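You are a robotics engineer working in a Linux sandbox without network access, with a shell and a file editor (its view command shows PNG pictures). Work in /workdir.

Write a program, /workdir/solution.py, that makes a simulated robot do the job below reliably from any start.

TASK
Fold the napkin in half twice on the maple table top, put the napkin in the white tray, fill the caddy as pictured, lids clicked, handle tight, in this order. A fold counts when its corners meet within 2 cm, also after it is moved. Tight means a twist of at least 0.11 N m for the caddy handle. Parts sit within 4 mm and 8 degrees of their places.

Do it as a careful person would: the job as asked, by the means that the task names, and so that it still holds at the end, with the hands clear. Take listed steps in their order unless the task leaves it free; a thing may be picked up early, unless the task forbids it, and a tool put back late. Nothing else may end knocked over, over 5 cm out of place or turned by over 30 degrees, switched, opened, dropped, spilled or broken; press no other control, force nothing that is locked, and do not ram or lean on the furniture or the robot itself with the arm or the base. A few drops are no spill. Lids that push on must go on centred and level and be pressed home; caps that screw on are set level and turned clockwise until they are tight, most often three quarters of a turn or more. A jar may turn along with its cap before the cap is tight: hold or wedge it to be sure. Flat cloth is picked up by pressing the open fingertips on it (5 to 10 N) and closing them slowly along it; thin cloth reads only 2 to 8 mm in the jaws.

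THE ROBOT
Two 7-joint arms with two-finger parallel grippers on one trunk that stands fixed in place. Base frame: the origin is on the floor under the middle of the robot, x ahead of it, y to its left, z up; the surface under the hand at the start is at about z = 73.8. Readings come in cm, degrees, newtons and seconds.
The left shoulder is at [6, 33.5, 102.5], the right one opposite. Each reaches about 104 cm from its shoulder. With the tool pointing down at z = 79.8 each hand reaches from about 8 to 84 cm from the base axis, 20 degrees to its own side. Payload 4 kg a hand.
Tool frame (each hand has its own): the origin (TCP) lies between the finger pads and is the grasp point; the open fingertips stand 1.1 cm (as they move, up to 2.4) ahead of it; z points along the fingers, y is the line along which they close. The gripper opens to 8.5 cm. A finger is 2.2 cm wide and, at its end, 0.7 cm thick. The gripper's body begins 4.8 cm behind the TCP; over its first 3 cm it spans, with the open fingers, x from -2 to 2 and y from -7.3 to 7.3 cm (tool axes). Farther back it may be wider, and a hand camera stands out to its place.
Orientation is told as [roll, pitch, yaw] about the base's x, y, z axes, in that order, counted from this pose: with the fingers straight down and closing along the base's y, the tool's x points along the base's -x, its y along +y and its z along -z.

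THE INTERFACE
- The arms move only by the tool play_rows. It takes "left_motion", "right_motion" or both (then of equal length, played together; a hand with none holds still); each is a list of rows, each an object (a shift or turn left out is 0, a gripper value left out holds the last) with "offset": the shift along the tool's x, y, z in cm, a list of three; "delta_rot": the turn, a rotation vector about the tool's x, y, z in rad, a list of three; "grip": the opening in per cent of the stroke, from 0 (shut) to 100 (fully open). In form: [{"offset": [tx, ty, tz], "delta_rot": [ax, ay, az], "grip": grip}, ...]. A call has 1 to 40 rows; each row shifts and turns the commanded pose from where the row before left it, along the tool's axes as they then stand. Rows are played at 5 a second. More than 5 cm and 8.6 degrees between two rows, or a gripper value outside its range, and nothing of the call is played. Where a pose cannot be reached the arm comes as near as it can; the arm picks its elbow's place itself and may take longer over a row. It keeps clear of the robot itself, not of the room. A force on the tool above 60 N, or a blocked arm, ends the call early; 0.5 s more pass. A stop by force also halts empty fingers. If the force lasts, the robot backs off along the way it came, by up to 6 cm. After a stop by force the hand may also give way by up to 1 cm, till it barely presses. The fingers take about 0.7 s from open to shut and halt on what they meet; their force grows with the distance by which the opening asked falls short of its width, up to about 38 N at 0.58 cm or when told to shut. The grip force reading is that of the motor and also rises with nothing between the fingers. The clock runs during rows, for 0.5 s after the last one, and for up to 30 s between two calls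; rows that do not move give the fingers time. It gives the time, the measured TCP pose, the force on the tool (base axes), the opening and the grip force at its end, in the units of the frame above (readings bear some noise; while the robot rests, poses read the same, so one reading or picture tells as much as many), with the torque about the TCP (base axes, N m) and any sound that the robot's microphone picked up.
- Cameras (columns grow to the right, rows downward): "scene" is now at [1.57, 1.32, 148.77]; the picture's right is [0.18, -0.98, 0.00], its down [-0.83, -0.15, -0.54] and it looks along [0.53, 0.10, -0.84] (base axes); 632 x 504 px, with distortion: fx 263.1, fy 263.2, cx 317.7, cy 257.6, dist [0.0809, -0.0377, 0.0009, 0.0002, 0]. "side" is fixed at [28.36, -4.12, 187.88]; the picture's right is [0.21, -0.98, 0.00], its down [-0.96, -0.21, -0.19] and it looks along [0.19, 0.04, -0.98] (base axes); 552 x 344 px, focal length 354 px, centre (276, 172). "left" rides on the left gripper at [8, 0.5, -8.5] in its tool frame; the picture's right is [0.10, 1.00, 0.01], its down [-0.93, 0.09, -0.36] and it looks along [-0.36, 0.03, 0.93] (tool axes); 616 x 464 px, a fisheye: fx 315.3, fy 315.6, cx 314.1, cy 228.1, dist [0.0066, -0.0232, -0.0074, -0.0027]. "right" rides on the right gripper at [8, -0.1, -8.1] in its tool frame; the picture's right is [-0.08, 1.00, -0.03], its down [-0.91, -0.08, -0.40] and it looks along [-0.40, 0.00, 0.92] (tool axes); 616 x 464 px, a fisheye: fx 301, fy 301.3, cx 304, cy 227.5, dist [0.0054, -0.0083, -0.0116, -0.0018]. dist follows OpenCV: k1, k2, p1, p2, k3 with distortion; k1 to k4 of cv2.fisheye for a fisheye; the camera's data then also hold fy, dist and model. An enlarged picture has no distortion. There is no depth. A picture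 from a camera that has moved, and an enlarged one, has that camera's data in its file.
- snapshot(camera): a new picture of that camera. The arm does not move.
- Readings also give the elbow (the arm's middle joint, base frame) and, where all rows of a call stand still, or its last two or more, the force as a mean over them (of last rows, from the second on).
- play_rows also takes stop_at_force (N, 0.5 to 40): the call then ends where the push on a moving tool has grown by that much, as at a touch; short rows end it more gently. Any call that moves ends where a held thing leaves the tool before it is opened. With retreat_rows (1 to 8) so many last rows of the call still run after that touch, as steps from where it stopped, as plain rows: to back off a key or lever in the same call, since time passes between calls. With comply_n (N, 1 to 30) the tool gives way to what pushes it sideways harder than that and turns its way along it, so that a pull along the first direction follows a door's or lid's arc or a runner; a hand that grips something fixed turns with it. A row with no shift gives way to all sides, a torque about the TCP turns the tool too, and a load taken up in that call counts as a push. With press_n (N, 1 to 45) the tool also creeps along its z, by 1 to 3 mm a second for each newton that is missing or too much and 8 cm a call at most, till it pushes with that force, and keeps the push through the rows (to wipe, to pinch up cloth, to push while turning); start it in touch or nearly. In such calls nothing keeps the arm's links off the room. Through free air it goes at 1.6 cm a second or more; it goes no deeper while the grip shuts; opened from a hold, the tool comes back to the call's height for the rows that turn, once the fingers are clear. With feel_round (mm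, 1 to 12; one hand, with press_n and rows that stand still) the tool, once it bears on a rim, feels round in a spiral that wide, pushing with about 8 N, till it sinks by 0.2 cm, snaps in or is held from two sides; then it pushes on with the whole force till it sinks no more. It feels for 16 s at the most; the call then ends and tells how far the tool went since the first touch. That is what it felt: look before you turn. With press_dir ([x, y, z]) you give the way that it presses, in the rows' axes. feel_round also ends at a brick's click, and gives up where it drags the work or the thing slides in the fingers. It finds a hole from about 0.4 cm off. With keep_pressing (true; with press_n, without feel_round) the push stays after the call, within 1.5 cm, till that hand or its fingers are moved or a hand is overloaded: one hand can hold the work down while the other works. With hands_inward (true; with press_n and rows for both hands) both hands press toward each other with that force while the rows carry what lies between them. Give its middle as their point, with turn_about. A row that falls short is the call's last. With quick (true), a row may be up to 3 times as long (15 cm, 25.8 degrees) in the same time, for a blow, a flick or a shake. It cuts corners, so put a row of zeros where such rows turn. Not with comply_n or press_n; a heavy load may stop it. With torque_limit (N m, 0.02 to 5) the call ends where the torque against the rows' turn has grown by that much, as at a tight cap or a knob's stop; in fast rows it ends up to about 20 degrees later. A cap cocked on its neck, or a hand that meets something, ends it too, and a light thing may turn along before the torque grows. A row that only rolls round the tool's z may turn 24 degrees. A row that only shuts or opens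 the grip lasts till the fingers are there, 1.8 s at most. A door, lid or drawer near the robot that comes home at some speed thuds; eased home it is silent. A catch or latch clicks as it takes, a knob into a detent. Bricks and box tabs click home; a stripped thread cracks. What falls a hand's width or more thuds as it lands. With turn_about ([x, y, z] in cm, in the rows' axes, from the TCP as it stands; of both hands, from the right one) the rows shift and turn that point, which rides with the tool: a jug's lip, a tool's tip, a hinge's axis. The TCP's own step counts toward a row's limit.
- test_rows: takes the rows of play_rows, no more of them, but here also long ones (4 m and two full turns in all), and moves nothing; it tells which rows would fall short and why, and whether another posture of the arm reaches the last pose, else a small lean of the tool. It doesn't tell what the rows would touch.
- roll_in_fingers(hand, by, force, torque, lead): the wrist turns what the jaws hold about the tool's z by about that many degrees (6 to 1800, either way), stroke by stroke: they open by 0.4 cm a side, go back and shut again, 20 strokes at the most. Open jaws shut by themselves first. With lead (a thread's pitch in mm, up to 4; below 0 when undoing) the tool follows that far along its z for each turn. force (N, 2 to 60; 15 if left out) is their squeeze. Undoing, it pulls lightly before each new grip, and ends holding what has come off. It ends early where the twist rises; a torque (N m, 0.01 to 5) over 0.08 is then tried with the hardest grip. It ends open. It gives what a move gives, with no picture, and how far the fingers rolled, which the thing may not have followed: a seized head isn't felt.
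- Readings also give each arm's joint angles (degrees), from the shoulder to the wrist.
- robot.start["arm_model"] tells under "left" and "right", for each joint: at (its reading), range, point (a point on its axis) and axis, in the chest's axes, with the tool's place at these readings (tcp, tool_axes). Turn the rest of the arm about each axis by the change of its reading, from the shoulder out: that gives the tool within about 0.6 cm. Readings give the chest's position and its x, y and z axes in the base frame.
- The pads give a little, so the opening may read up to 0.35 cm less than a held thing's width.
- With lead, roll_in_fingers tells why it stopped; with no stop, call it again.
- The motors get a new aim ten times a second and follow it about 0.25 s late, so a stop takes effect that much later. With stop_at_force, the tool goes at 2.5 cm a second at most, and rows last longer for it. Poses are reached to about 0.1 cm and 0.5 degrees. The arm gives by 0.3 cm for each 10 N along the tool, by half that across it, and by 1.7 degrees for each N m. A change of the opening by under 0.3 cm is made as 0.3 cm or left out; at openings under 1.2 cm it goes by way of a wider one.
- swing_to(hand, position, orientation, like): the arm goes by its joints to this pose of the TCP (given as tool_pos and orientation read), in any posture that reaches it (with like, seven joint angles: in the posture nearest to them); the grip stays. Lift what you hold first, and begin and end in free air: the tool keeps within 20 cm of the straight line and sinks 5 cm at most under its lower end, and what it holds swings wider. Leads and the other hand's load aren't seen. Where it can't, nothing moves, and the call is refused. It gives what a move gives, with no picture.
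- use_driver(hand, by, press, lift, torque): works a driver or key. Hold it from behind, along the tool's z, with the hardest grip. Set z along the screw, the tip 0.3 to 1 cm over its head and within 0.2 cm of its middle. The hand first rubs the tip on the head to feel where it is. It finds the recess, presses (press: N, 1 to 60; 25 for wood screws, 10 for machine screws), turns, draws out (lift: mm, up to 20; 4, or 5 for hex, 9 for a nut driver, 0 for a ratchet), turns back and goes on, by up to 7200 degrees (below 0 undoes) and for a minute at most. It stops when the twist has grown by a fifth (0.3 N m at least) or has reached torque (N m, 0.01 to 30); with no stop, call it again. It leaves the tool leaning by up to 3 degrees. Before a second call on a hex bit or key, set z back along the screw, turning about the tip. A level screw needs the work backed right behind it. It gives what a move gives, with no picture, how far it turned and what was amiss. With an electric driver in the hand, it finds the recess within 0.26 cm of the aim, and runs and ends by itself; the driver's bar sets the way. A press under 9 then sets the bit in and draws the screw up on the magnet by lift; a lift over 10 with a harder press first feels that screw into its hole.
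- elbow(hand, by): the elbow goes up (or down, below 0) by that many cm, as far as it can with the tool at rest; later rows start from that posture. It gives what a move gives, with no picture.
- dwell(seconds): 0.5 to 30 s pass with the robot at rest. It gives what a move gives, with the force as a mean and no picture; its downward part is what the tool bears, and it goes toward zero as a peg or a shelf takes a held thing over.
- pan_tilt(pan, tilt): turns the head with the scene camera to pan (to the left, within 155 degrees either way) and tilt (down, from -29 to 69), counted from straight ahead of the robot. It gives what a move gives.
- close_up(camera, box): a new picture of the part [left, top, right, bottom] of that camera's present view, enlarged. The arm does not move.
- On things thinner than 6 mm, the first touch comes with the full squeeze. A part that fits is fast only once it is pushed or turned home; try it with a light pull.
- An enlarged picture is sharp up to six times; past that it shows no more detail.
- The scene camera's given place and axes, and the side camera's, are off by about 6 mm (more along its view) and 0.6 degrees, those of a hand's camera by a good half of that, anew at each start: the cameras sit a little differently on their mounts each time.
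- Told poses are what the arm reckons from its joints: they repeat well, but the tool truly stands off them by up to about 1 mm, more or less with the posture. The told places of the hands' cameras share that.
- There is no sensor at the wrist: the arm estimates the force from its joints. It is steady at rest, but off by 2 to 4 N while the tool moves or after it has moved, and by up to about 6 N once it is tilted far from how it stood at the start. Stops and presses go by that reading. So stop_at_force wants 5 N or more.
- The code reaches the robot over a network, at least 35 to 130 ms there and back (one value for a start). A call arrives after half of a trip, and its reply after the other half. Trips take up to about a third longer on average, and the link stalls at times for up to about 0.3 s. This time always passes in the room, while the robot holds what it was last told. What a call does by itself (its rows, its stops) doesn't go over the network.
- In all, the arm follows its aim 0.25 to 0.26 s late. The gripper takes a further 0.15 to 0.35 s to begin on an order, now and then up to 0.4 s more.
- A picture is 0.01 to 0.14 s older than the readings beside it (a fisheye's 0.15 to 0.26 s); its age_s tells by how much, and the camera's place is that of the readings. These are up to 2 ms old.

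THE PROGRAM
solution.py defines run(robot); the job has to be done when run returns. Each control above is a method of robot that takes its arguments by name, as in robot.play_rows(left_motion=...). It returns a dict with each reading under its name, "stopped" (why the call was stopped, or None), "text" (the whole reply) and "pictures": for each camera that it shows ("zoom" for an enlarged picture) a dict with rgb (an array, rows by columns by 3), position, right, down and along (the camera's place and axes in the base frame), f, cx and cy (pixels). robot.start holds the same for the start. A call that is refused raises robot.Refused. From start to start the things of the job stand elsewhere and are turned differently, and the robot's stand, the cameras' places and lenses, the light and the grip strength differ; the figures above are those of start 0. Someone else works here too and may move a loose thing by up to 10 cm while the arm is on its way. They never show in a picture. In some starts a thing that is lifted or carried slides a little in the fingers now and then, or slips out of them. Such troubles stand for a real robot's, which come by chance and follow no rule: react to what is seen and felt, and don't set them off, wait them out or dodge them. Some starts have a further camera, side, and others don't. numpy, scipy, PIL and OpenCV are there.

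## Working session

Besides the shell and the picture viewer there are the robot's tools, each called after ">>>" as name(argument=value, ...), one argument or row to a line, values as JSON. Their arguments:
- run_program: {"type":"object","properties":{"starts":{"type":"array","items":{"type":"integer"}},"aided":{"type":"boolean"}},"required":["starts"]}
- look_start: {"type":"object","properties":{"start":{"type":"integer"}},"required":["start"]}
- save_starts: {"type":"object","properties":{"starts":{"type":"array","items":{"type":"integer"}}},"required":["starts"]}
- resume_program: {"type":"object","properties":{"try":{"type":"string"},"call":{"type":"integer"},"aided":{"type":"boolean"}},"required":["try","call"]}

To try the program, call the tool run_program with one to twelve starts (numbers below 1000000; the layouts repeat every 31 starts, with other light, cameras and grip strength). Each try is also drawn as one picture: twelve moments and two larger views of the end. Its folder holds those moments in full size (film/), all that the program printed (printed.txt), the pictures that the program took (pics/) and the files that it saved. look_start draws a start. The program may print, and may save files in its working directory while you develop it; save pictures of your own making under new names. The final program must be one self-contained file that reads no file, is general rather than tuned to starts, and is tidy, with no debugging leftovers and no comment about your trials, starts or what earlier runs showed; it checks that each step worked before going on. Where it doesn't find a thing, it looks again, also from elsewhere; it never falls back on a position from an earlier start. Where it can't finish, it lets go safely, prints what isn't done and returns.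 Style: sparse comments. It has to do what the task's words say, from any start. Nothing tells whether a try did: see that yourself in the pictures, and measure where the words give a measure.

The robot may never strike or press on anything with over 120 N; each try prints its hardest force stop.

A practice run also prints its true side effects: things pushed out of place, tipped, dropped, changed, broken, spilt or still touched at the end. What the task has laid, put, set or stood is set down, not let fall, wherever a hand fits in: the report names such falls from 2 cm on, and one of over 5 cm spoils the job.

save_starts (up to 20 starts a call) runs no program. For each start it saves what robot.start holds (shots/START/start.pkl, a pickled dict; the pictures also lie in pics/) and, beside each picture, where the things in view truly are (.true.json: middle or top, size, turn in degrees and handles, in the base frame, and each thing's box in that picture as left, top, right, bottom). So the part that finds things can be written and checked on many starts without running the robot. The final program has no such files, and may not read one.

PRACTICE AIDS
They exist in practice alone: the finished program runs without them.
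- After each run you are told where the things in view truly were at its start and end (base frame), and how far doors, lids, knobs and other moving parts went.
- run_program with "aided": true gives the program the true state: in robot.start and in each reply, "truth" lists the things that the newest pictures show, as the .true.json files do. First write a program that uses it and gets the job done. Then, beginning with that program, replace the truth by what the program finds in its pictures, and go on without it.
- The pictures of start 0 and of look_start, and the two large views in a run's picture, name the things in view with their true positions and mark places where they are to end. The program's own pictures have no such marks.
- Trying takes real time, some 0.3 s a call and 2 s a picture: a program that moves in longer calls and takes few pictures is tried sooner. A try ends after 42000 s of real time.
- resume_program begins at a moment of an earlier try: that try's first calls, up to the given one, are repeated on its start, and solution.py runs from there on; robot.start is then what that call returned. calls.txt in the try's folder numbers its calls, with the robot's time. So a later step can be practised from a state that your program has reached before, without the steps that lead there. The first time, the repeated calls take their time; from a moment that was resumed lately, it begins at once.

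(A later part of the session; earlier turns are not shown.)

```bash
cd /workdir && cat src/i_napkin.py
```

```text
Pinch = collections.namedtuple('Pinch', 'xy closing gap force anchored')
Takeup = collections.namedtuple('Takeup', 'cost pinches stances')
Station = collections.namedtuple('Station', 'xy height yaw span pitch')


def balls_at(stances, gap):
    balls = hand_balls(gap)
    return np.array([s.pos + balls[:, :3] @ s.axes.T for s in stances]), balls[:, 3]


class Draper:
    """Pinches the cloth with one hand or both, carries it and lays it down.

    A station gives the point between the hands, the way they face, their distance and their forward lean.
    """

    def __init__(self, site):
        self.site, self.bot = site, site.bot
        self.held = {}
        self.station = None

    def pinch_stances(self, arm, pinch, spin, goal):
        site = self.site
        yaws, leans = tilted([pinch.closing + 90, pinch.closing - 90], range(-50, 51, 5))
        points = at(pinch.xy, site.table.z) + np.outer(1.1 * np.abs(tool(yaws, leans)[:, 2, 0]), UP)
        stances = []
        for cost, pos, R in site.stances(arm, points, tip_reach(pinch.gap), yaws, leans, pinch.gap, ['napkin']):
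            roll = arm.roll_of(pos, R) + spin - wrap(arm.bearing(goal, turn(UP, spin) @ R) - arm.bearing(pos, R))
            stances.append(Stance(cost + 3 * max(0, abs(roll) - 135), pos, R))
        return stances

    def plan(self, pinches, goal, spin=0.):
        """The best way to make these pinches, for hands that are to end side by side at the goal."""
        if len(pinches) == 1:
            return min((Takeup(stance.cost, {arm: pinches[0]}, {arm: stance}) for arm in self.bot.arms
                        for stance in self.pinch_stances(arm, pinches[0], spin, goal)), key=lambda plan: plan.cost)
        plans = []
        for pair in (pinches, pinches[::-1]):
            spin = wrap(self.site.table.yaw + 90 - heading(pair[0].xy - pair[1].xy))
            options = [self.pinch_stances(arm, pinch, spin, goal) for arm, pinch in zip(self.bot.arms, pair)]
            (left, radii), (right, _) = (balls_at(stances, pinch.gap) for stances, pinch in zip(options, pair))
            apart = np.linalg.norm(left[:, None, :, None] - right[None, :, None], axis=-1) - radii - radii[:, None]
            costs = np.add.outer(*([stance.cost for stance in stances] for stances in options))
            costs += 30 * np.maximum(0, 3 - apart.min((2, 3))) + 2 * max(0, abs(spin) - 80)
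            best = np.unravel_index(costs.argmin(), costs.shape)
            plans.append(Takeup(costs.min(), dict(zip(self.bot.arms, pair)),
                                {arm: stances[i] for arm, stances, i in zip(self.bot.arms, options, best)}))
        return min(plans, key=lambda plan: plan.cost)

    def take(self, plan):
        site, bot = self.site, self.bot
        for arm, (_, pos, R) in plan.stances.items():
            aside = 3 * arm.side * site.table.leftward * (len(plan.stances) - 1)
            site.travel(arm, arm.within_reach(pos + at(aside, 9), R), R, plan.pinches[arm].gap)
        for height in (6, 0.5):
            bot.move_both({arm: (pos + height * UP, R) for arm, (_, pos, R) in plan.stances.items()}, speed=2)
        force = max(pinch.force for pinch in plan.pinches.values())
        for _ in range(5):
            if not bot.play({arm: self.closing_rows(arm, pinch) for arm, pinch in plan.pinches.items()}, press_n=force):
                break
        tips = [arm.tip[:2] for arm in plan.stances]
        yaw = heading(tips[0] - tips[1]) - 90 if len(tips) == 2 else site.table.yaw
        self.station = Station(np.mean(tips, 0), 0., yaw, norm(tips[0] - tips[-1]), 0.)
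        self.held = {arm: turn(UP, -yaw) @ arm.axes for arm in plan.stances}
        log('pinched', round(plan.cost), [(arm.name, arm.gap) for arm in self.held])  # DEV
        self.check_hold()

    @staticmethod
    def closing_rows(arm, pinch, count=9):
        """Rows that shut the fingers slowly; an anchored pinch leaves the finger on its closing side in place."""
        step = arm.axes.T @ at(way(pinch.closing), 0) * pinch.anchored * arm.gap / 2 / count
        gaps = np.linspace(min(arm.gap, STROKE), 0, count + 1)[1:]
        rows = [{'grip': 100 * gap / STROKE, 'offset': (step * bool(i) + [0.01 * (-1) ** i, 0, 0]).tolist()}
                for i, gap in enumerate([*gaps, 0.])]
        return [{}, *rows, {'grip': 0}]

    def check_hold(self):
        if any(arm.gap < 0.04 for arm in self.held):
            raise Trouble('the fingers do not hold the napkin')

    def pose(self, arm, station):
        site = self.site
        xy = station.xy + arm.side * station.span / 2 * way(station.yaw + 90)
        posts = site.posts(['napkin'])
        below = posts[np.linalg.norm(posts[:, :2] - xy, axis=1) < posts[:, 2] + 1.8, 3]
        pitches = np.arange(-40, 62, 2)
        poses = [yaw_and_lean(turn(UP, station.yaw) @ turn([0, -1, 0], pitch) @ self.held[arm]) for pitch in pitches]
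        stances = site.stances(arm, at(xy, site.level(max([station.height, *below + 1.2]))), tip_reach(0),
                               *map(np.array, zip(*poses)), 0, ['napkin'])
        return stances[np.argmin([s.cost for s in stances] + 1.5 * np.abs(pitches - station.pitch))][1:]

    def carry(self, *changes, speed=2.5):
        """Pass through stations, each given by what differs from the one before."""
        poses = {arm: [(arm.pos, arm.axes)] for arm in self.held}
        for change in changes:
            start, end = self.station, self.station._replace(**change)
            end = end._replace(yaw=start.yaw + wrap(end.yaw - start.yaw))
            legs = int(abs(end.yaw - start.yaw) / 15) + 1
            for share in np.arange(1, legs + 1) / legs:
                self.station = Station(*(a + share * (b - a) for a, b in zip(start, end)))
                goals = {arm: (*self.pose(arm, self.station), poses[arm][-1]) for arm in self.held}
                count = max(len(arm.path(*goal, speed=speed)) for arm, goal in goals.items())
                for arm, goal in goals.items():
                    poses[arm] += arm.path(*goal, rows=count)
        for _ in range(4):
            if not self.bot.play({arm: arm.rows(track[1:] or track) for arm, track in poses.items()}):
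                break
            self.check_hold()
            done = np.argmin(sum(np.array([norm(pos - arm.pos) for pos, _ in track]) for arm, track in poses.items()))
            poses = {arm: track[done:] for arm, track in poses.items()}
        self.check_hold()
        log('carried', [(round(norm(arm.pos - t[-1][0]), 1), round(angle_between(arm.axes, t[-1][1]))) for arm, t in poses.items()]) if any(norm(arm.pos - t[-1][0]) > 0.7 for arm, t in poses.items()) else 0  # DEV

    def stretch(self, most):
        """Draw the left hand away until the resting right hand feels the cloth pull."""
        left, right = self.bot.arms
        apart, rest = unit(left.tip - right.tip), right.force
        for _ in range(10):
            pull, left_over = (right.force - rest) @ apart, most - norm(left.tip - right.tip)
            if pull > 0.6 or left_over < 0.2:
                break
            if left_over > 3:
                left.shift(apart * left_over, speed=0.3, stop_at_force=5)
            else:
                left.shift(apart * 0.3)
        log('stretched %.1f -> %.1f pull %.1f' % (self.station.span, norm(left.tip - right.tip), pull), _)  # DEV
        if pull > 2:
            left.shift(apart * (1 - pull) / 12)
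        self.station = self.station._replace(xy=(left.tip + right.tip)[:2] / 2, span=norm(left.tip - right.tip))

    def hang(self, side, length):
        """Lift the cloth and let it hang down before the table's front edge."""
        table = self.site.table
        self.carry(dict(height=4, span=max(0, self.station.span - 0.3)), speed=1)
        self.carry(dict(height=length / 2), dict(height=length, yaw=table.yaw, xy=table.spot(12, side)),
                   dict(height=length + 1, xy=table.spot(-5, side)))

    def drag_in(self, side, goal, height):
        """Draw the hanging cloth over the table's edge, which keeps its end from folding under."""
        table = self.site.table
        self.carry(dict(xy=table.spot(-5, side), height=5))
        self.carry(dict(xy=table.spot(0, side), height=4.5, pitch=-10), dict(xy=table.spot(6, side), height=min(height + 1, 4.5), pitch=-25),
                   dict(xy=goal, height=height, pitch=-30), speed=1.5)

    def release(self, ahead=2.5):
        held, self.held = list(self.held), {}
        self.bot.play({arm: [{'grip': 35}, {}] for arm in held})
        for step, speed in ((at(ahead * way(self.station.yaw), 2), 1), (8 * UP, 2.5)):
            self.bot.move_both({arm: (arm.within_reach(arm.pos + step, arm.axes), None) for arm in held}, speed=speed)


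class Folder:
    """Spreads the napkin, folds it twice and lays it in the tray."""

    def __init__(self, picker):
        self.picker, self.site, self.draper = picker, picker.site, Draper(picker.site)
        self.hidden = self.site.cloth.spots[::40]

    def lane(self):
        """How far from the table's end the spread napkin best fits between the caddy and the tray."""
        site, table = self.site, self.site.table
        posts = site.posts(['napkin', *site.parts])
        depth, side = table.local(posts).T
        middles = np.arange(table.local(site.caddy.xy)[1], table.local(site.tray.xy)[1], 0.5)
        overlap = np.maximum(0, NAPKIN / 2 + 2.5 + posts[:, 2] - np.abs(side - middles[:, None]))
        return middles[np.argmin((overlap * np.interp(depth, [18, 24, 34, 40], [2, 0.8, 0.6, 0])).max(1) - 0.001 * middles)]

    def strays(self):
        """The parts that lie in the napkin's way."""
        table, limit = self.site.table, self.lane() - NAPKIN / 2 - 4
        return [name for name, part in self.site.parts.items()
                if any(depth < 40 and side > limit for depth, side in table.local(part_posts(name[0], part.xy, part.yaw)))]

    def put_aside(self, name):
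        table, limit = self.site.table, self.lane() - NAPKIN / 2 - (7 if name[0] == 'shaker' else 5)

        def wanted(spots):
            side = table.local(spots)[:, 1]
            return -20 * np.maximum(0, side - limit) - 0.05 * side

        xy, yaw = self.picker.free_spot(name, wanted)
        self.picker.move(name, xy, [yaw, yaw + 180] if name == HANDLE else None)

    def clear_lane(self):
        """Move the parts aside that can be gripped; true when none is left in the way or hidden."""
        site, picker = self.site, self.picker
        for _ in range(12):
            costs = {name: min(grip.cost for grip in picker.grips(name, site.parts[name])) for name in self.strays()}
            log('strays', {title(n): round(c) for n, c in costs.items()}) if costs else 0  # DEV
            if not costs or min(costs.values()) > 70:
                break
            picker.persist(self.put_aside, min(costs, key=costs.get))
        return not self.strays() and len(site.parts) == 2 * len(WELLS) + 1

    def tips(self):
        """Pinches across the heap's outermost points, each with the cloth's area near that point."""
        site, cloth = self.site, self.site.cloth
        spots = cloth.spots[::5]
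        free = spots[(site.room(np.c_[spots, np.full(len(spots), site.table.z)], 0., ['napkin']) > 0.5)
                     & ~site.in_tray(spots, 0.)]
        tips = []
        for index in set(np.argmax(free @ way(np.arange(0, 360, 15)), axis=0)):
            near = spots[np.linalg.norm(spots - free[index], axis=1) < 6]
            pinch = Pinch(near.mean(0), heading(free[index] - near.mean(0)) + 90, 6., 6, False)
            if all(norm(pinch.xy - other.xy) > 1 for other, _ in tips) and site.table.local(pinch.xy)[0] > 3:
                tips.append((pinch, 5 * len(near) * cloth.cell ** 2))
        return tips

    @staticmethod
    def edge_pinch(corner, edge):
        """A pinch along one of a corner's edges, far enough from the corner to leave that uncreased."""
        line = corner.runs[edge]
        index = int(np.clip(len(line) - 4, 2, 4))
        along = unit(line[min(index + 2, len(line) - 1)] - line[0])
        return Pinch(line[index] + 0.3 * along + (0.6, -0.6)[edge] * perp(along), heading(along), 3.8, 7, True)

    def plan(self, *pinches):
        return self.draper.plan(pinches, self.site.table.spot(8, self.lane()))

    def hang_by_tip(self):
        """Hang the napkin from one tip and lay it out lengthwise, which frees the corner farthest from that tip."""
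        site, table, draper, lane = self.site, self.site.table, self.draper, self.lane()
        plan, _ = min(((self.plan(pinch), area) for pinch, area in self.tips()), key=lambda pair: pair[0].cost + 4 * pair[1])
        avoid = np.vstack([self.hidden] + [site.parts[name].xy for name in self.strays()] * 100)

        def covers(sides):
            start, end = table.spot(4, lane + sides[0]), table.spot(33, lane + sides[1])
            return np.sum(np.abs((avoid - start) @ perp(unit(end - start))) < 8) * (not self.is_clear) - abs(np.diff(sides)[0])

        first, last = min(itertools.product((-9, 0, 9), (11, 0, -10)), key=covers)
        draper.take(plan)
        draper.hang(lane + first, 44)
        draper.drag_in(lane + first, table.spot(31, lane + last), 17 - 0.35 * abs(last - first))
        draper.carry(dict(xy=table.spot(33, lane + last), height=2), speed=1.5)
        draper.release(1)

    def hang_by_two(self, plan, is_edge):
        """Hang the napkin taut between the hands and draw it flat onto the table."""
        table, draper, lane = self.site.table, self.draper, self.lane()
        draper.take(plan)
        right = lane - 11.5
        draper.hang(right + draper.station.span / 2, 34)
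        draper.stretch(42)
        span = draper.station.span
        side = lane if is_edge else max(lane, right + span / 2)
        length = 31 if is_edge else np.interp(span, [0, 22, 32, 40], [43, 35, 28, 24])
        depth = min(length + 2, 32)
        draper.drag_in(side, table.spot(depth, side), max(4, (length - 28) / 0.7))
        draper.carry(dict(xy=table.spot(depth + 1.5, side), height=1.5), speed=1)
        draper.release(1)

    def open_up(self):
        """One move that brings the napkin nearer to lying flat."""
        corners = self.site.cloth.corners()
        log('corners', round(self.site.cloth.area), [(self.site.table.local(c.xy).round(1), round(c.score, 2), 'P' if c.plain else 'M', [len(r) for r in c.runs]) for c in corners])  # DEV
        options = []
        for pair in itertools.combinations(corners, 2):
            if pair[0].plain != pair[1].plain:
                askew = [np.abs(wrap(heading(b.xy - a.xy) - a.yaw - np.array([0, 90]))) for a, b in (pair, pair[::-1])]
                plan = self.plan(*(self.edge_pinch(corner, angles.argmin()) for corner, angles in zip(pair, askew)))
                options.append((plan.cost + sum(map(min, askew)) - 100, plan, True))
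        for corner in corners:
            ends = sorted((2 * area - 6 * norm(pinch.xy - corner.xy), i, pinch) for i, (pinch, area) in enumerate(self.tips()))
            for (rank, _, pinch), edge in itertools.product(ends[:2], (0, 1)):
                plan = self.plan(self.edge_pinch(corner, edge), pinch)
                options.append((plan.cost + rank + 140 - 8 * min(len(corner.runs[edge]), 8), plan, False))
        log('options', [(round(o[0]), round(o[1].cost), o[2]) for o in options])  # DEV
        cost, *best = min(options, key=lambda option: option[0], default=[np.inf])
        if cost < 150:
            self.hang_by_two(*best)
        else:
            self.hang_by_tip()

    def first_crease(self):
        """Where to take the napkin by a midline, if it lies flat."""
        cloth, options = self.site.cloth, []
        for corner, order in itertools.product(cloth.corners() if cloth.area > 0.78 * NAPKIN ** 2 else [], (1, -1)):
            ends = [[(inset, *cloth.locate(corner, np.array([NAPKIN / 2, abs(edge - inset)])[::order]))
                     for inset in (4, 6)] for edge in (0, NAPKIN)]
            for (inset_a, a, clear_a), (inset_b, b, clear_b) in itertools.product(*ends):
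                if min(clear_a, clear_b) > 0.35 and abs(norm(a - b) + inset_a + inset_b - NAPKIN) < 1.5:
                    plan = self.plan(*(Pinch(xy, heading(a - b) + 90, 4., 7, False) for xy in (a, b)))
                    options.append((plan.cost + 5 * (inset_a + inset_b) - 40 * (clear_a + clear_b), plan))
        log('creases', [round(o[0]) for o in options]) if options else 0  # DEV
        return min((option for option in options if option[0] < 150), key=lambda option: option[0], default=(0, None))[1]

    def second_crease(self):
        cloth = self.site.cloth
        middle, yaw, _, width = cloth.box()
        along, across = ((cloth.spots - middle) @ way(yaw + np.array([0, 90]))).T
        a, b = (middle + spun((along[np.abs(across - offset) < 2].mean(), offset), yaw) for offset in (-5, 5))
        return self.plan(*(Pinch(xy, heading(a - b) + 90, 8., 10, False) for xy in (a, b)))

    def fold(self, plan):
        """Lift the cloth by its crease, so that the halves fall together, and draw it back onto the table."""
        draper, lane = self.draper, self.lane()
        draper.take(plan)
        draper.hang(lane, 16.5)
        draper.stretch(draper.station.span + 2.5)
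        hanging(self.site)  # DEV
        draper.drag_in(lane, self.site.table.spot(18.5, lane), 1.5)
        draper.release()
        self.look()

    def look(self):
        self.site.survey()
        self.hidden = self.hidden[self.site.cloth.read(self.site.cloth.mask, self.hidden) > 0.5]
        snapshot(self.site)  # DEV

    def spread(self):
        for _ in range(6):
            self.is_clear = self.clear_lane()
            plan = self.first_crease()
            if plan:
                return plan
            try:
                self.open_up() if self.is_clear else self.hang_by_tip()
            except Trouble as trouble:
                print(trouble)
                self.put_back()
            self.look()
        raise Trouble('the napkin does not come to lie flat')

    def put_back(self):
        """After a mishap: lay down what is still held."""
        draper, table = self.draper, self.site.table
        draper.held = {arm: axes for arm, axes in draper.held.items() if arm.gap >= 0.04}
        self.site.park(*(arm for arm in self.site.bot.arms if arm not in draper.held))
        if draper.held:
            if draper.station.height > 1:
                draper.carry(dict(height=25), dict(xy=table.spot(24, self.lane()), span=0), dict(xy=table.spot(32, self.lane()), height=3))
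            draper.release(0)
```

```bash
cd /workdir && cat src/e_site.py src/h_cloth.py
```

```text
ROUGH_TABLE_HEIGHT = 74.
HANDLE, UPRIGHT = ('handle', 'wooden'), ('knob', 'wooden')
RADII = {'handle': HANDLE_RADIUS, 'knob': HANDLE_RADIUS, 'shaker': SHAKER_RADIUS, 'lid': LID_RADIUS}
HEIGHTS = {'handle': 2 * HANDLE_RADIUS, 'knob': HANDLE_LENGTH, 'shaker': SHAKER_HEIGHT, 'lid': LID_HEIGHT}
FINDERS = {'shaker': find_shakers, 'lid': find_lids}

Stance = collections.namedtuple('Stance', 'cost pos axes')


def hand_balls(gap):
    """The hand as balls in the tool frame: x, y, z and radius."""
    reach, pad = tip_reach(gap), gap / 2
    finger = [(x, pad + 0.4 + 0.1 * z, reach - z, 0.45) for x in (-0.7, 0.7) for z in (0.45, 1.3, 2.2)]
    finger += [(0, pad + 0.8, reach - 3.4, 1.1), (0, pad + 1.5, reach - 5.2, 1.6), (0, 3.2 + pad / 2, -6.3, 2.)]
    half = np.array(finger + [(0, 1.6, -6.6, 2.)])
    body = [(0, 0, -12, 4.3), (0, 0, -18, 4.8), (0, 0, -24, 4.8), (0, 0, -30, 5.5), (-4.8, 0, -12.5, 2.2)]
    camera = [(8.6, 0, -9.7, 2.2), (6, 0, -12, 1.5), (5.5, 0, -18, 4.2)]
    return np.vstack([half, half * [1, -1, 1, 1], body, camera])


def part_posts(kind, xy, yaw):
    steps = (-3.4, 0, 3.4) if kind == 'handle' else (0,)
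    return [(*(xy + s * way(yaw)), RADII[kind] + 0.3 * bool(s), HEIGHTS[kind]) for s in steps]


def tilted(yaws, tilts):
    """All these yaws with all these leans about the line along which the fingers close."""
    yaws, tilts = (np.ravel(v).astype(float) for v in np.meshgrid(yaws, tilts))
    return yaws, (way(yaws) * tilts).T


class Site:
    """What stands where on the table, and how the hands get about between it."""

    def __init__(self, bot):
        self.bot = bot
        self.ahead = bot.state['head pan, tilt'][0]
        self.table = self.caddy = self.tray = self.cloth = self.scene = self.arm = self.stood_at = None
        self.heap = []
        self.parts = {}
        self.fitted = {}

    def level(self, height):
        return self.table.z + height

    def well(self, colour):
        return self.caddy.xy + spun(WELLS[colour], self.caddy.yaw)

    def in_tray(self, xy, margin):
        return np.abs((xy - self.tray.xy) @ way(self.tray.yaw + np.array([0, 90]))).max(-1) < TRAY_HALF + margin

    def posts(self, skip=()):
        """Everything on the table as upright cylinders: x, y, radius and height."""
        posts = [post for name, part in self.parts.items() if name not in skip
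                 for post in part_posts(name[0], part.xy, part.yaw)]
        posts += [(*(self.caddy.xy if name == HANDLE else self.well(name[1])), RADII[name[0]], top)
                  for name, top in self.fitted.items() if name not in skip]
        if 'caddy' not in skip:
            posts += [(*(self.caddy.xy + spun(offset, self.caddy.yaw)), 1.7, CADDY_HEIGHT)
                      for offset in itertools.product(np.linspace(-5.1, 5.1, 5), repeat=2)]
        if 'tray' not in skip:
            rim = Outline.square(TRAY_HALF - 0.6, 0.3, 14).placed(self.tray.xy, self.tray.yaw)
            posts += [(p.real, p.imag, 0.8, TRAY_HEIGHT) for p in rim.points]
        if 'napkin' not in skip:
            posts += self.heap
        return np.array(posts)

    def room(self, centres, radii, skip=()):
        """The distance from each ball to the nearest thing on the table."""
        heights = centres[..., 2] - self.table.z
        room = np.full(heights.shape, 30.)
        posts = self.posts(skip)
        flat = centres.reshape(-1, 3)[:, :2]
        posts = posts[np.all((posts[:, :2] > flat.min(0) - 10) & (posts[:, :2] < flat.max(0) + 10), axis=1)]
        for x, y, radius, top in posts:
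            aside, above = np.hypot(centres[..., 0] - x, centres[..., 1] - y) - radius, heights - top
            room = np.minimum(room, np.hypot(np.maximum(aside, 0), np.maximum(above, 0))
                              + np.minimum(np.maximum(aside, above), 0))
        for foot, yaw in self.table.boards:
            behind, across = ((centres[..., :2] - foot) @ way(yaw + a) for a in (0, 90))
            beyond = np.array([(BOARD_SLOPE * heights - behind - 0.5) * 0.89, behind - BOARD_FOOT,
                               np.abs(across) - BOARD_HALF - 0.5, heights - BOARD_HEIGHT])
            room = np.minimum(room, np.linalg.norm(np.maximum(beyond, 0), axis=0) + np.minimum(beyond.max(0), 0))
        return room - radii

    def clearance(self, pos, axes, gap, skip=(), load=()):
        """The room that the hand and its load have at each of many poses."""
        balls = np.vstack([hand_balls(gap), *load])
        centres = pos[:, None] + np.einsum('nij,mj->nmi', axes, balls[:, :3])
        over_table = np.where(balls[:, 2] < -4, centres[..., 2] - balls[:, 3] - self.table.z, 30)
        return np.minimum(self.room(centres, balls[:, 3], skip), over_table).min(1)

    def stances(self, arm, point, depth, yaws, leans, gap, skip=()):
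        """Poses that have the point this deep along the fingers, each with a cost for strain and lack of room."""
        axes = tool(yaws, leans)
        pos = point - axes[..., 2] * depth
        room = self.clearance(pos, axes, gap, skip)
        cost = (arm.strain(pos, axes, yaws) + 0.6 * np.linalg.norm(leans, axis=1)
                + 80 * np.maximum(0, 0.5 - room) + 5 * np.maximum(0, 2 - room))
        return [Stance(*stance) for stance in zip(cost, pos, axes)]

    def stance(self, *arguments, **options):
        return min(self.stances(*arguments, **options), key=lambda stance: stance.cost)

    def route(self, arm, pos, R, gap=None, skip=(), load=()):
        """Poses that lead up, across and down to a pose, no higher than the things between demand."""
        widest = max(arm.gap, gap or 0)
        for z in min(arm.pos[2], pos[2]) + np.arange(0, 42, 1.5):
            first = arm.within_reach(at(arm.pos, max(z, arm.pos[2])), arm.axes)
            last = arm.within_reach(at(pos, max(z, pos[2])), R)
            across = arm.path(last, R, start=(first, arm.axes), speed=1.5)
            room = self.clearance(*map(np.array, zip(*across)), widest, skip, load)
            if room.min() > 1:
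                break
        poses = arm.path(first) if norm(first - arm.pos) > 0.1 else []
        poses += poses[-1:] + arm.path(last, R, start=(first, arm.axes), speed=3.5 if len(load) else 4.5)
        return poses + (poses[-1:] + arm.path(pos, R, start=poses[-1]) if norm(last - pos) > 0.1 else [])

    def travel(self, arm, pos, R, gap=None, skip=(), load=()):
        for _ in range(2):
            poses = self.route(arm, pos, R, gap, skip, load)
            stopped = arm.play(arm.rows(poses + poses[-1:] * 2, gap))
            if stopped and len(load):
                raise Trouble(stopped)
            if norm(arm.pos - pos) < 0.8 and angle_between(arm.axes, R) < 2.5:
                return
            blocked = norm(arm.force) > 9
            self.unwind(arm, pos, R)
            if blocked:
                break
        raise Trouble(f'the {arm.name} hand does not reach its place')

    def unwind(self, arm, pos, R):
        """Take up a fresh posture high above a pose."""
        arm.move(arm.within_reach(at(arm.pos, max(arm.pos[2], self.level(30))), arm.axes))
        try:
            arm.swing(arm.within_reach(at(pos, max(pos[2], self.level(34))), R), R)
        except self.bot.robot.Refused:
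            pass

    def parking(self, arm):
        bearing = arm.side * 38 + self.ahead * (1.5 if arm.side * self.ahead > 0 else 0.5)
        return at(arm.shoulder[:2] + 35 * way(bearing), ROUGH_TABLE_HEIGHT + 33), tool(bearing + 180)

    def park(self, *arms):
        """Take the hands out of the head camera's view."""
        motions = {}
        for arm in arms or self.bot.arms:
            pos, R = self.parking(arm)
            if norm(arm.pos - pos) > 2:
                motions[arm] = arm.rows(self.route(arm, pos, R) if self.tray else arm.path(pos, R))
        if motions:
            self.bot.play(motions)

    def explore(self):
        """Find the table, the caddy and the tray, turning the head where they are not in view."""
        straight = self.ahead
        for pan in (0, -30, 30, -60, 60):
            self.ahead = straight + pan
            self.park()
            self.bot.call('pan_tilt', pan=self.ahead, tilt=53)
            self.scene = view = self.bot.panorama()
            self.bot.whites['scene'] = view.white = white_of(view.rgb)
            self.table = Table(view, ROUGH_TABLE_HEIGHT)
            self.bot.wood = view.wood = self.table.wood
            if self.take_stock():
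                self.arm = min(self.bot.arms, key=lambda arm: norm(self.caddy.xy - arm.shoulder[:2]) + 8 * arm.side)
                return
        raise Trouble('the caddy and the tray are not to be seen')

    def survey(self):
        self.park()
        self.scene = self.bot.panorama()
        self.take_stock()

    def take_stock(self):
        view, table = self.scene, self.table
        caddy = find_caddy(view, table.spot(28, 35), 42, self.level(CADDY_HEIGHT), table.in_view) or self.caddy
        tray = find_tray(view, table.spot(28, 70), 48, self.level(TRAY_HEIGHT), table.in_view) or self.tray
        if not (caddy and tray):
            return False
        self.caddy, self.tray, self.parts = caddy, tray, {}
        self.add_sightings(view, table.spot(28, table.local(caddy.xy)[1] + 10), 42)
        self.cloth = Cloth(self, view, table.spot(24, table.local(tray.xy)[1] - 18), 44)
        self.heap = self.cloth.posts()
        return True

    def add_sightings(self, view, middle, half):
        """Note the parts in a picture that are not yet known."""
        def wanted(*names):
            return not any(name in self.parts or name in self.fitted for name in names)

        for kind, find in FINDERS.items():
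            seen = by_colour(find(view, middle, half, self.level(HEIGHTS[kind]), self.unclaimed))
            self.parts.update({(kind, colour): part for colour, part in seen.items() if wanted((kind, colour))})
        if wanted(HANDLE, UPRIGHT):
            seen = {HANDLE: find_handle(view, middle, half, self.level(HANDLE_RADIUS), self.unclaimed)}
            if self.stood_at is not None:
                seen[UPRIGHT] = find_upright_handle(view, self.stood_at, 12, self.level(HANDLE_LENGTH))
            name = max(seen, key=lambda name: seen[name].score if seen[name] else 0)
            if seen[name]:
                self.parts[name] = seen[name]

    def unclaimed(self, view, xy, z):
        """Which places on a level are in view and do not show a thing that is known already."""
        free = self.table.in_view(view, xy, z)
        claims = [(self.caddy.xy, CADDY_HALF, CADDY_HEIGHT), (self.tray.xy, TRAY_HALF, TRAY_HEIGHT)]
        claims += [(part.xy, 1.7, height) for name, part in self.parts.items() if name != HANDLE
                   for height in np.arange(HEIGHTS[name[0]], 0, -1.4)]
        claims += [(self.well(name[1]), 1.7, height) for name, top in self.fitted.items() if name != HANDLE
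                   for height in (top, top - 2)]
        for middle, radius, height in claims:
            seen_at = view.eye[:2] + (middle - view.eye[:2]) * (view.eye[2] - z) / (view.eye[2] - self.level(height))
            free &= np.linalg.norm(xy - seen_at, axis=-1) > radius
        return free & (self.table.local(xy)[..., 1] < self.table.local(self.tray.xy)[1] + 5)

    def bareness(self, spots, radius):
        """The share of bare wood round each spot."""
        photo = Photo(self.scene, self.caddy.xy, 45, self.table.z, 0.25)
        return photo.read(photo.mean(np.abs(photo.tint - self.table.wood) < 0.16, radius), spots)

    def feel_table(self):
        """Find the table's height by touching a bare spot beside the caddy."""
        arm, table = self.arm, self.table
        spots = Plan(self.caddy.xy, 30, 1.5).xy
        bare = self.bareness(spots, 4.5)
        room = np.minimum(self.room(np.dstack([spots, np.full(bare.shape, table.z)]), 0.), table.local(spots).min(2))
        worth = (60 * bare + 3 * np.minimum(room, 7) - 0.1 * np.linalg.norm(spots - table.spot(16, 36), axis=2)
                 - np.maximum(0, np.abs(np.linalg.norm(spots - arm.shoulder[:2], axis=2) - 50) - 16))
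        spot = spots[np.unravel_index(worth.argmax(), worth.shape)]
        _, pos, R = self.stance(arm, at(spot, table.z), tip_reach(0), *tilted(range(0, 360, 15), [0]), 0)
        self.travel(arm, pos + 9 * UP, R, 0)
        arm.move(pos + 4 * UP, R)
        if not arm.move(pos - 4 * UP, R, speed=0.4, stop_at_force=6):
            raise Trouble('the table top was not felt')
        table.z = arm.tip[2]
        arm.shift(5 * UP)

    def landmarks(self, view):
        """Where a picture shows the rings and the round parts."""
        marks = {}
        caddy = find_caddy(view, self.caddy.xy, 12, self.level(CADDY_HEIGHT), within(self.caddy.xy, 3))
        for colour in WELLS if caddy else ():
            marks['ring', colour] = snap(view, RING, caddy.xy + spun(WELLS[colour], caddy.yaw), 0,
                                         self.level(CADDY_HEIGHT), 0.2, turns=False)
        for name, part in self.parts.items():
            top = self.level(HEIGHTS[name[0]])
            if name != HANDLE and view.sees(at(part.xy, top), 40):
                for seen in FINDERS[name[0]](view, part.xy, 6, top, within(part.xy, 2.5))[:1]:
                    marks[name] = seen[:3]
        return {name: view.project(at(xy, self.level(HEIGHTS.get(name[0], CADDY_HEIGHT))))
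                for name, (xy, _, share) in marks.items() if share > 0.7}

    def calibrate(self):
        """Look at the caddy from several sides and find how the cameras truly sit on their mounts."""
        arm, bot = self.arm, self.bot
        crowd = np.mean([self.caddy.xy] + [part.xy for part in self.parts.values()], axis=0)
        shots = [(0, self.scene, self.landmarks(self.scene))]
        for roll, height, share in ((-100, 20, 0.6), (-40, 11, 0.), (20, 22, 1.), (100, 13, 0.2)):
            point = at(self.caddy.xy + share * (crowd - self.caddy.xy), self.level(height))
            outward = arm.bearing(point)
            yaws, tilts = np.meshgrid(outward + 180 + roll + np.array([-15, 0, 15]), np.arange(0, 31, 5))
            _, pos, R = self.stance(arm, point, 0, yaws.ravel(), np.outer(tilts, way(outward)), STROKE)
            self.travel(arm, pos, R, STROKE)
            view = bot.look(arm.name)
            if len(shots) == 1:
                bot.whites[arm.name] = view.white = self.cast_of(view)
            shots.append((1, view, self.landmarks(view)))
        errors = adjust_mounts(shots, self.caddy, self.parts, self.table.z)
        bot.errors['scene'], bot.errors[arm.name] = errors
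        self.scene = self.scene.remounted(errors[0], self.scene.axes)
        self.table = Table(self.scene, self.table.z)
        self.take_stock()

    def cast_of(self, view):
        """A camera's colour cast, from how it shows the bare wood."""
        photo = Photo(self.scene, view.eye, 14, self.table.z, 0.5)
        rgb = view.sample(photo.points(self.table.z))
        shades = tint(rgb[(np.abs(photo.tint - self.table.wood) < 0.1) & (rgb.max(2) < 250) & (rgb.max(2) > 70)])
        return np.median(shades.real) + 1j * np.median(shades.imag) - self.table.wood if len(shades) else 0j


def within(middle, radius):
    return lambda view, xy, z: np.linalg.norm(xy - middle[:2], axis=-1) < radius


def adjust_mounts(shots, caddy, parts, table):
    """The mounting errors of the head's and the hand's camera that make all pictures agree."""
    names = [name for name in parts if name != HANDLE]

    def misses(guess):
        places = {('ring', colour): at(guess[12:14] + spun(well, guess[14]), table + CADDY_HEIGHT)
                  for colour, well in WELLS.items()}
        places.update({name: at(xy, table + HEIGHTS[name[0]]) for name, xy in zip(names, guess[15:].reshape(-1, 2))})
        result = [guess[:12] / np.repeat([0.7, 0.6, 0.4, 0.35], 3)]
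        for camera, view, marks in shots:
            view = view.remounted(guess[6 * camera:6 * camera + 6], view.axes)
            result += [(view.project(places[name]) - pixel) / 0.6 for name, pixel in marks.items()]
        return np.concatenate(result)

    guess = np.concatenate([np.zeros(12), caddy.xy, [caddy.yaw]] + [parts[name].xy for name in names])
    for loss in ('soft_l1', 'cauchy'):
        guess = optimize.least_squares(misses, guess, loss=loss, f_scale=2.5).x
    log('calib', guess[:12], 'rms', np.sqrt(np.mean(misses(guess)[12:] ** 2)) * 0.6, [len(s[2]) for s in shots])  # DEV
    return guess[:6], guess[6:12]


NAPKIN, CHECK, HEM = 32., 1.165, 0.855

Corner = collections.namedtuple('Corner', 'xy yaw score plain runs')


def standard(values):
    values = values - values.mean(-1, keepdims=True)
    return values / (np.linalg.norm(values, axis=-1, keepdims=True) + 1e-9)


class Cloth(Photo):
    """The checked napkin as a picture shows it."""

    def __init__(self, site, view, middle, half):
        table = site.table
        super().__init__(view, middle, half, site.level(0.2), 0.15)
        self.blue = -self.tint.real - self.tint.imag
        open_top = table.in_view(view, self.xy, table.z) & ~self.covered(view, table.z, site.posts(['napkin', 'tray']))
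        open_top &= self.rgb.max(2) > 25
        checks = open_top & (self.blue > 0.2) & (hue_gap(self.tint, 'blue') < 35)
        checks = self.reshaped(self.reshaped(checks, cv2.MORPH_OPEN, 0.15), cv2.MORPH_CLOSE, 1.1)
        near = ndimage.distance_transform_edt(~self.largest(checks)) * self.cell
        bare = ~self.covered(view, table.z, site.posts(['napkin'])) & ~site.in_tray(self.xy, 0.)
        pale = table.woodiness(self.tint) < 0.5
        self.mask = self.largest(self.reshaped(open_top & pale & (near <= 1.9 * bare), cv2.MORPH_OPEN, 0.3))
        self.spots = self.xy[self.mask]
        self.area = len(self.spots) * self.cell ** 2

    def reshaped(self, mask, operation, radius):
        return cv2.morphologyEx(mask.astype(np.uint8), operation, self.disc(radius)) > 0

    @staticmethod
    def largest(mask):
        labels, count = ndimage.label(mask)
        return labels == 1 + np.argmax(np.bincount(labels.ravel(), minlength=2)[1:])

    def covered(self, view, z, posts):
        """The cells that these posts hide."""
        mask = np.zeros((self.n, self.n), np.uint8)
        for *xy, radius, top in posts:
            ends = self.to_cells([xy, view.eye[:2] + (xy - view.eye[:2]) * (view.eye[2] - z) / (view.eye[2] - z - top)])
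            cv2.line(mask, *np.round(ends).astype(int).tolist(), 1, int(2 * radius / self.cell) + 2)
        return mask > 0

    def pick(self, raster, places):
        cells = (places - complex(*self.origin)) / self.cell + (0.5 + 0.5j)
        return raster[cells.imag.astype(int).clip(0, self.n - 1), cells.real.astype(int).clip(0, self.n - 1)]

    def corners(self):
        """The napkin's own corners that lie flat and free. Their edges run along yaw and yaw + 90 degrees."""
        steps = HEM + (np.arange(-2, 9) + 0.5) * CHECK / 3
        patch = np.add.outer(steps, 1j * steps).ravel()
        patch = patch[np.abs(patch) < 4.3]
        around = np.r_[steps - 0.5j, 1j * steps - 0.5]
        first, second = ((-1) ** ((part(patch) - HEM) // CHECK) for part in (np.real, np.imag))
        patterns = standard(np.array([first + second, first - second]))
        share = self.mean(self.mask, 2.5)
        rim = self.reshaped(self.mask, cv2.MORPH_DILATE, 0.7) & (share > 0.14) & (share < 0.33)
        places, yaws = self.xy[rim] @ [1, 1j], np.arange(0, 360, 4)
        scores = np.zeros((self.n, self.n))
        kinds = np.zeros((self.n, self.n), int)
        trials = []
        for spin in np.exp(1j * np.radians(yaws)):
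            inner, outer = (np.add.outer(places, offsets * spin) for offsets in (patch, around))
            shape = self.pick(self.mask, inner).mean(1) ** 2 * (1 - self.pick(self.mask, outer).mean(1))
            trials += list(np.abs(patterns @ standard(self.pick(self.blue, inner)).T) * shape)
        scores[rim], kinds[rim] = np.max(trials, 0), np.argmax(trials, 0)
        found = []
        for xy, cell, score in self.peaks(scores, 0.7, 4, 3.):
            yaw = yaws[kinds[cell] // 2]
            found.append(Corner(xy, yaw, score, kinds[cell] % 2 == 0, (self.run(xy, yaw, 1), self.run(xy, yaw + 90, -1))))
        return found

    def run(self, xy, yaw, side):
        """Points a centimetre apart along an edge, as far as it stays smooth; the cloth lies on the given side."""
        line, ahead = [xy, xy + way(yaw), xy + 2 * way(yaw)], way(yaw)
        offsets = np.linspace(-0.9, 0.9, 13)
        while len(line) <= NAPKIN:
            inward = side * perp(ahead)
            filled = self.read(self.mask, line[-1] + ahead + np.outer(offsets, inward))
            if filled[:3].mean() > 0.3 or filled[-3:].mean() < 0.7:
                break
            line.append(line[-1] + ahead + inward * 1.95 * (0.5 - filled.mean()))
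            ahead = unit(line[-1] - line[max(0, len(line) - 5)])
        return np.array(line)

    def locate(self, corner, goal):
        """Count checks from a corner to a point of the cloth: its place, and how clear the checks were on the way."""
        axes = way(corner.yaw + np.array([0, 90])).T
        steps = np.linspace(-2, 2, 17) * CHECK
        window = np.stack(np.meshgrid(steps, steps), -1).reshape(-1, 2)
        weights = np.outer(np.hanning(17), np.hanning(17)).ravel() / 64
        place = corner.xy + goal @ axes
        for _ in range(4):
            spots = np.linspace(corner.xy + 2.5 * axes.sum(0), place, 40)[:, None] + window
            blue = self.read(self.blue, spots)
            blue -= (blue @ weights)[:, None]
            blue /= np.sqrt(blue ** 2 @ weights + 1e-6)[:, None]
            carrier = 1j * np.exp(-1j * np.pi * ((spots - corner.xy) @ axes.T - HEM) / CHECK)
            waves = np.einsum('nm,nmk->nk', blue * weights, carrier)
            slip = np.unwrap(np.angle(waves * np.sign(waves[0].real)), axis=0)[-1] * CHECK / np.pi
            place = corner.xy + (goal - slip) @ axes
        return place, np.abs(waves).min() / 0.45

    def box(self):
        """The smallest rectangle round the cloth: middle, the long side's yaw, length and width."""
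        middle, sides, yaw = cv2.minAreaRect(self.spots.astype(np.float32))
        return np.array(middle), yaw + 90 * (sides[1] > sides[0]), max(sides), min(sides)

    def posts(self):
        """The heap as upright cylinders, highest in its middle."""
        depth = (ndimage.distance_transform_edt(self.mask) * self.cell)[::8, ::8]
        keep = (depth > 0.5) & ((depth < 2) | (np.indices(depth.shape) % 2 == 0).all(0))
        return [(*xy, min(d, 2.), min(1 + d, 4.5)) for xy, d in zip(self.xy[::8, ::8][keep], depth[keep])]
```

```bash
cd /workdir && cat dev/devlib.py dev/t3.py dev/t4.py dev/t1.py dev/mk.sh dev/brief.sh dev/pv.py dev/tail.py dev/calls.py
```

```text
# ---- dev helpers ----
import time, pickle, os, re
_LOG = open('log.txt', 'w', buffering=1)
np.set_printoptions(precision=2, suppress=True, linewidth=200)
def log(*a): _LOG.write(' '.join(map(str,a))+'\n')
def print(*a): log('PRINT',*a)
class Spy:
    def __init__(s, robot):
        s._r = robot; s.Refused = robot.Refused; s.n = 0; s.t0 = time.time(); s.truth = {}
        s.resumed = None
        s.start = robot.start
        if 'arm_model' not in robot.start or robot.start.get('time_s', 1) > 0:
            k = int(re.search(r'start(\d+)', os.getcwd()).group(1))
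            s.start = pickle.load(open(f'/workdir/dev/starts/{k}.pkl', 'rb')); s.resumed = robot.start
        else:
            k = int(re.search(r'start(\d+)', os.getcwd()).group(1))
            pickle.dump(dict(robot.start), open(f'/workdir/dev/starts/{k}.pkl', 'wb'))
        s.k = k
        for t in (s.start.get('truth') or []) + (robot.start.get('truth') or []): s.truth[t['name']] = t
    def __getattr__(s, name):
        def f(**kw):
            t = time.time(); s.n += 1
            try: o = getattr(s._r, name)(**kw)
            except s.Refused as e:
                log(f'  #{s.n} {name} REFUSED {e}'); raise
            for th in o.get('truth') or []: s.truth[th['name']] = th
            hs = [h for h in ('left', 'right') if h + '_motion' in kw or kw.get('hand') == h]
            ex = ' '.join(f"{h[0].upper()} {o[h+'_tool_pos']} {o[h+'_orientation']} F{o[h+'_force']} g{o[h+'_finger_gap']} j{[round(x) for x in o[h+'_joint angles']]}" for h in hs if h + '_tool_pos' in o)
            opt = {k: v for k, v in kw.items() if 'motion' not in k and k not in ('hand', 'position', 'orientation', 'like')}
            log(f"  #{s.n} {name} {opt or ''} r{time.time()-t:.1f} t{o.get('time_s','')} {ex} {(o.get('stopped') or '')[:150]}")
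            return o
        return f
def dev_bot(robot):
    global SPY
    SPY = Spy(robot); bot = Bot(SPY)
    if SPY.resumed is not None:
        bot.state.update(SPY.resumed)
        if 'left_tool_pos' not in SPY.resumed: bot.wait(0.5)
        bot.look('scene')
    return bot
def nap(tag=''):
    n = SPY.truth.get('napkin')
    if n: log('NAP', tag, n['own_corners'], 'open', n['lies_open'], 'top', n['top_z'], {k: v for k, v in n.items() if k not in ('own_corners', 'lies_open', 'top_z', 'box', 'name', 'corners')})
    return n and np.array(n['own_corners'])

def checkpoint(site,tag):
    """state for resume_program"""
    b=site.bot; plain=lambda s:s and tuple(s)
    d=dict(errors=b.errors,whites=b.whites,wood=b.wood,table=dict(site.table.__dict__),caddy=plain(site.caddy),tray=plain(site.tray),parts={n:tuple(p) for n,p in site.parts.items()},
           fitted=site.fitted,ahead=site.ahead,arm=site.arm.name,heap=site.heap,n=SPY.n)
    pickle.dump(d,open(f'state_{tag}.pkl','wb'))
def restore(site,path):
    d=pickle.load(open(path,'rb')); b=site.bot
    b.errors,b.whites,b.wood=d['errors'],d['whites'],d['wood']; site.table=Table.__new__(Table); site.table.__dict__.update(d['table'])
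    site.caddy,site.tray=Sighting(*d['caddy']),Sighting(*d['tray']); site.parts={n:Sighting(*p) for n,p in d['parts'].items()}
    site.fitted,site.ahead,site.arm,site.heap=d['fitted'],d['ahead'],getattr(b,d['arm']),d['heap']; SPY.n+=d['n']
def check(site):
    T=SPY.truth
    nm=lambda n:'caddy handle' if n[1]=='wooden' else n[1]+(' sprinkle shaker' if n[0]=='shaker' else ' shaker lid')
    if T: log('CHECK z %.2f'%(site.table.z-T['maple table top']['top'][2]),len(site.parts),np.array([norm(p.xy-T[nm(n)]['centre'][:2]) for n,p in site.parts.items() if nm(n) in T]))
def guarded(f):
    def run(robot):
        try: f(dev_bot(robot))
        except Exception:
            import traceback; log(traceback.format_exc())
    return run
SHOTS=[0]
def snapshot(site):
    """table-aligned top view with mask outline and corners"""
    tb,c=site.table,site.cloth; k=0.14
    S,Tt=np.meshgrid(np.arange(42,-4,-k),np.arange(82,14,-k),indexing='ij')
    xy=tb.corner+S[...,None]*tb.inward+Tt[...,None]*tb.leftward
    im=site.scene.sample(np.dstack([xy,np.full(S.shape,tb.z+.2)])).copy()
    m=c.read(c.mask,xy)>0.5; im[m&~ndimage.binary_erosion(m)]=(0,255,0)
    px=lambda p:tuple(int(v) for v in ((np.array([42,82])-tb.local(p))/k)[::-1])
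    for q in c.corners(): cv2.circle(im,px(q.xy),7,(255,0,0),1)
    n=SPY.truth.get('napkin')
    if n:
        cs=np.array(n['own_corners'])
        for i,p in enumerate(cs): cv2.putText(im,str(i),px(p),0,0.45,(255,255,0),1)
        D=np.linalg.norm(cs[:,None]-cs,axis=2)
        log('NAP',SHOTS[0],'call',SPY.n,' '.join('%.1f,%.1f,%.1f'%(*tb.local(p),p[2]-tb.z) for p in cs),'open',n['lies_open'],'near',np.sort(D,1)[:,1].round(1),'spread %.1f'%D.max(),'box %.1f %.1f'%c.box()[2:])
    cv2.imwrite(f'pics/9{SHOTS[0]:02d}.png',im[:,:,::-1]); checkpoint(site,SHOTS[0]); SHOTS[0]+=1
def resumed(bot,run,tag):
    site=Site(bot); restore(site,f'/workdir/runs/{run}/state_{tag}.pkl'); site.survey(); SHOTS[0]=10*(tag//10+1)
    return site,Folder(Picker(site))
def hanging(site,tag='HANG'):
    if not SPY.truth: return
    b=site.bot; b.look('right'); tb=site.table; m=(b.left.tip+b.right.tip)/2
    log(tag,' '.join('%.1f,%.1f,%.1f'%(*(tb.local(p)-tb.local(m)),p[2]-m[2]) for p in np.array(SPY.truth['napkin']['own_corners'])))
@guarded
def run(bot):
    site=Site(bot)
    site.explore(); site.feel_table(); site.calibrate(); check(site); snapshot(site)
    F=Folder(Picker(site)); log('lane',F.lane())
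    F.fold(F.spread()); F.fold(F.second_crease())
@guarded
def run(bot):
    site,F=resumed(bot,'034_start0',10); c=site.cloth
    for k in c.corners(): log([(site.table.local(p).round(2),round(q,2)) for p,q in [c.locate(k,np.array(g)) for g in ((16,4),(4,16),(28,16),(16,28))]])
    F.fold(F.first_crease()); F.fold(F.second_crease())
@guarded
def run(bot):
    site=Site(bot)
    site.explore(); site.feel_table(); site.calibrate(); check(site)
    n=SPY.truth['napkin']; site.heap=[(*p[:2],5,4) for p in n['own_corners']]+[(*n['centre'][:2],8,6)]
    checkpoint(site,'cal')
    Assembly(Picker(site)).build()
    site.park(); bot.zoom('scene',at(site.caddy.xy,site.level(5)),12)
#!/bin/bash
# mk.sh exp.py : library + dev helpers + experiment -> solution.py
cd /workdir; cat src/*.py dev/devlib.py "$@" > solution.py; python3 -m py_compile solution.py
#!/bin/bash
# brief.sh [width]: non-call lines of the newest batch of runs
cd /workdir; n=$(ls runs | tail -1 | cut -c1-3)
for d in runs/${n}_*; do echo "== $d $(grep -c '^  #' $d/log.txt) calls"; grep -v '^  #\|^    \s*[~^]' $d/log.txt | cut -c1-${1:-200}; done
# pv.py cols width run:idx,idx run:idx ... -> pics/m.png  (idx = file-name prefix)
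import sys,glob,cv2,numpy as np
cols,w=int(sys.argv[1]),int(sys.argv[2]); ims=[]
for a in sys.argv[3:]:
    d,ix=a.split(':')
    for i in ix.split(','):
        for f in sorted(glob.glob(f'/workdir/runs/{d}/pics/{i}*.png')):
            im=cv2.imread(f); im=cv2.resize(im,(w,int(w*im.shape[0]/im.shape[1])),interpolation=cv2.INTER_AREA)
            cv2.putText(im,f.split('/')[-3][9:]+' '+f.split('/')[-1][:-4],(3,12),0,0.45,(0,255,0)); ims.append(im)
h=max(i.shape[0] for i in ims); ims=[np.pad(i,((0,h-i.shape[0]),(0,0),(0,0))) for i in ims]
while len(ims)%cols: ims.append(ims[0]*0)
cv2.imwrite('/workdir/pics/m.png',np.vstack([np.hstack(ims[i:i+cols]) for i in range(0,len(ims),cols)]))
# tail.py cols width pattern... : pictures of the newest batch whose names match
import sys,glob,re,os
ds=sorted(os.listdir('/workdir/runs')); ds=[d for d in ds if d[:3]==ds[-1][:3]]
args=[]
for d in ds:
    fs=[f[:-4] for f in sorted(os.listdir(f'/workdir/runs/{d}/pics')) if f.endswith('png') and re.search(sys.argv[3],f)]
    if fs: args.append(d+':'+','.join(fs))
os.system(f'python3 /workdir/dev/pv.py {sys.argv[1]} {sys.argv[2]} '+' '.join(args))
import sys,re
d,a,b=sys.argv[1],int(sys.argv[2]),int(sys.argv[3])
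on=False
for l in open(f'/workdir/runs/{d}/log.txt'):
    m=re.match(r'  #(\d+) ',l)
    if m: on=a<=int(m.group(1))<=b
    if on:
        l=re.sub(r' r[\d.]+ ',' ',l.strip()).replace('play_rows','').replace('stop_at_force','saf').replace(', ',',').replace("'",'')
        if len(sys.argv)<5: l=re.sub(r' j\[[^]]*\]','',l)
        l=re.sub(r'stopped in row \d+ \((.)\w+ hand\): (.{22}).*',r'STOP \1 \2',l)
        print(re.sub(' +',' ',l)[:230])
```

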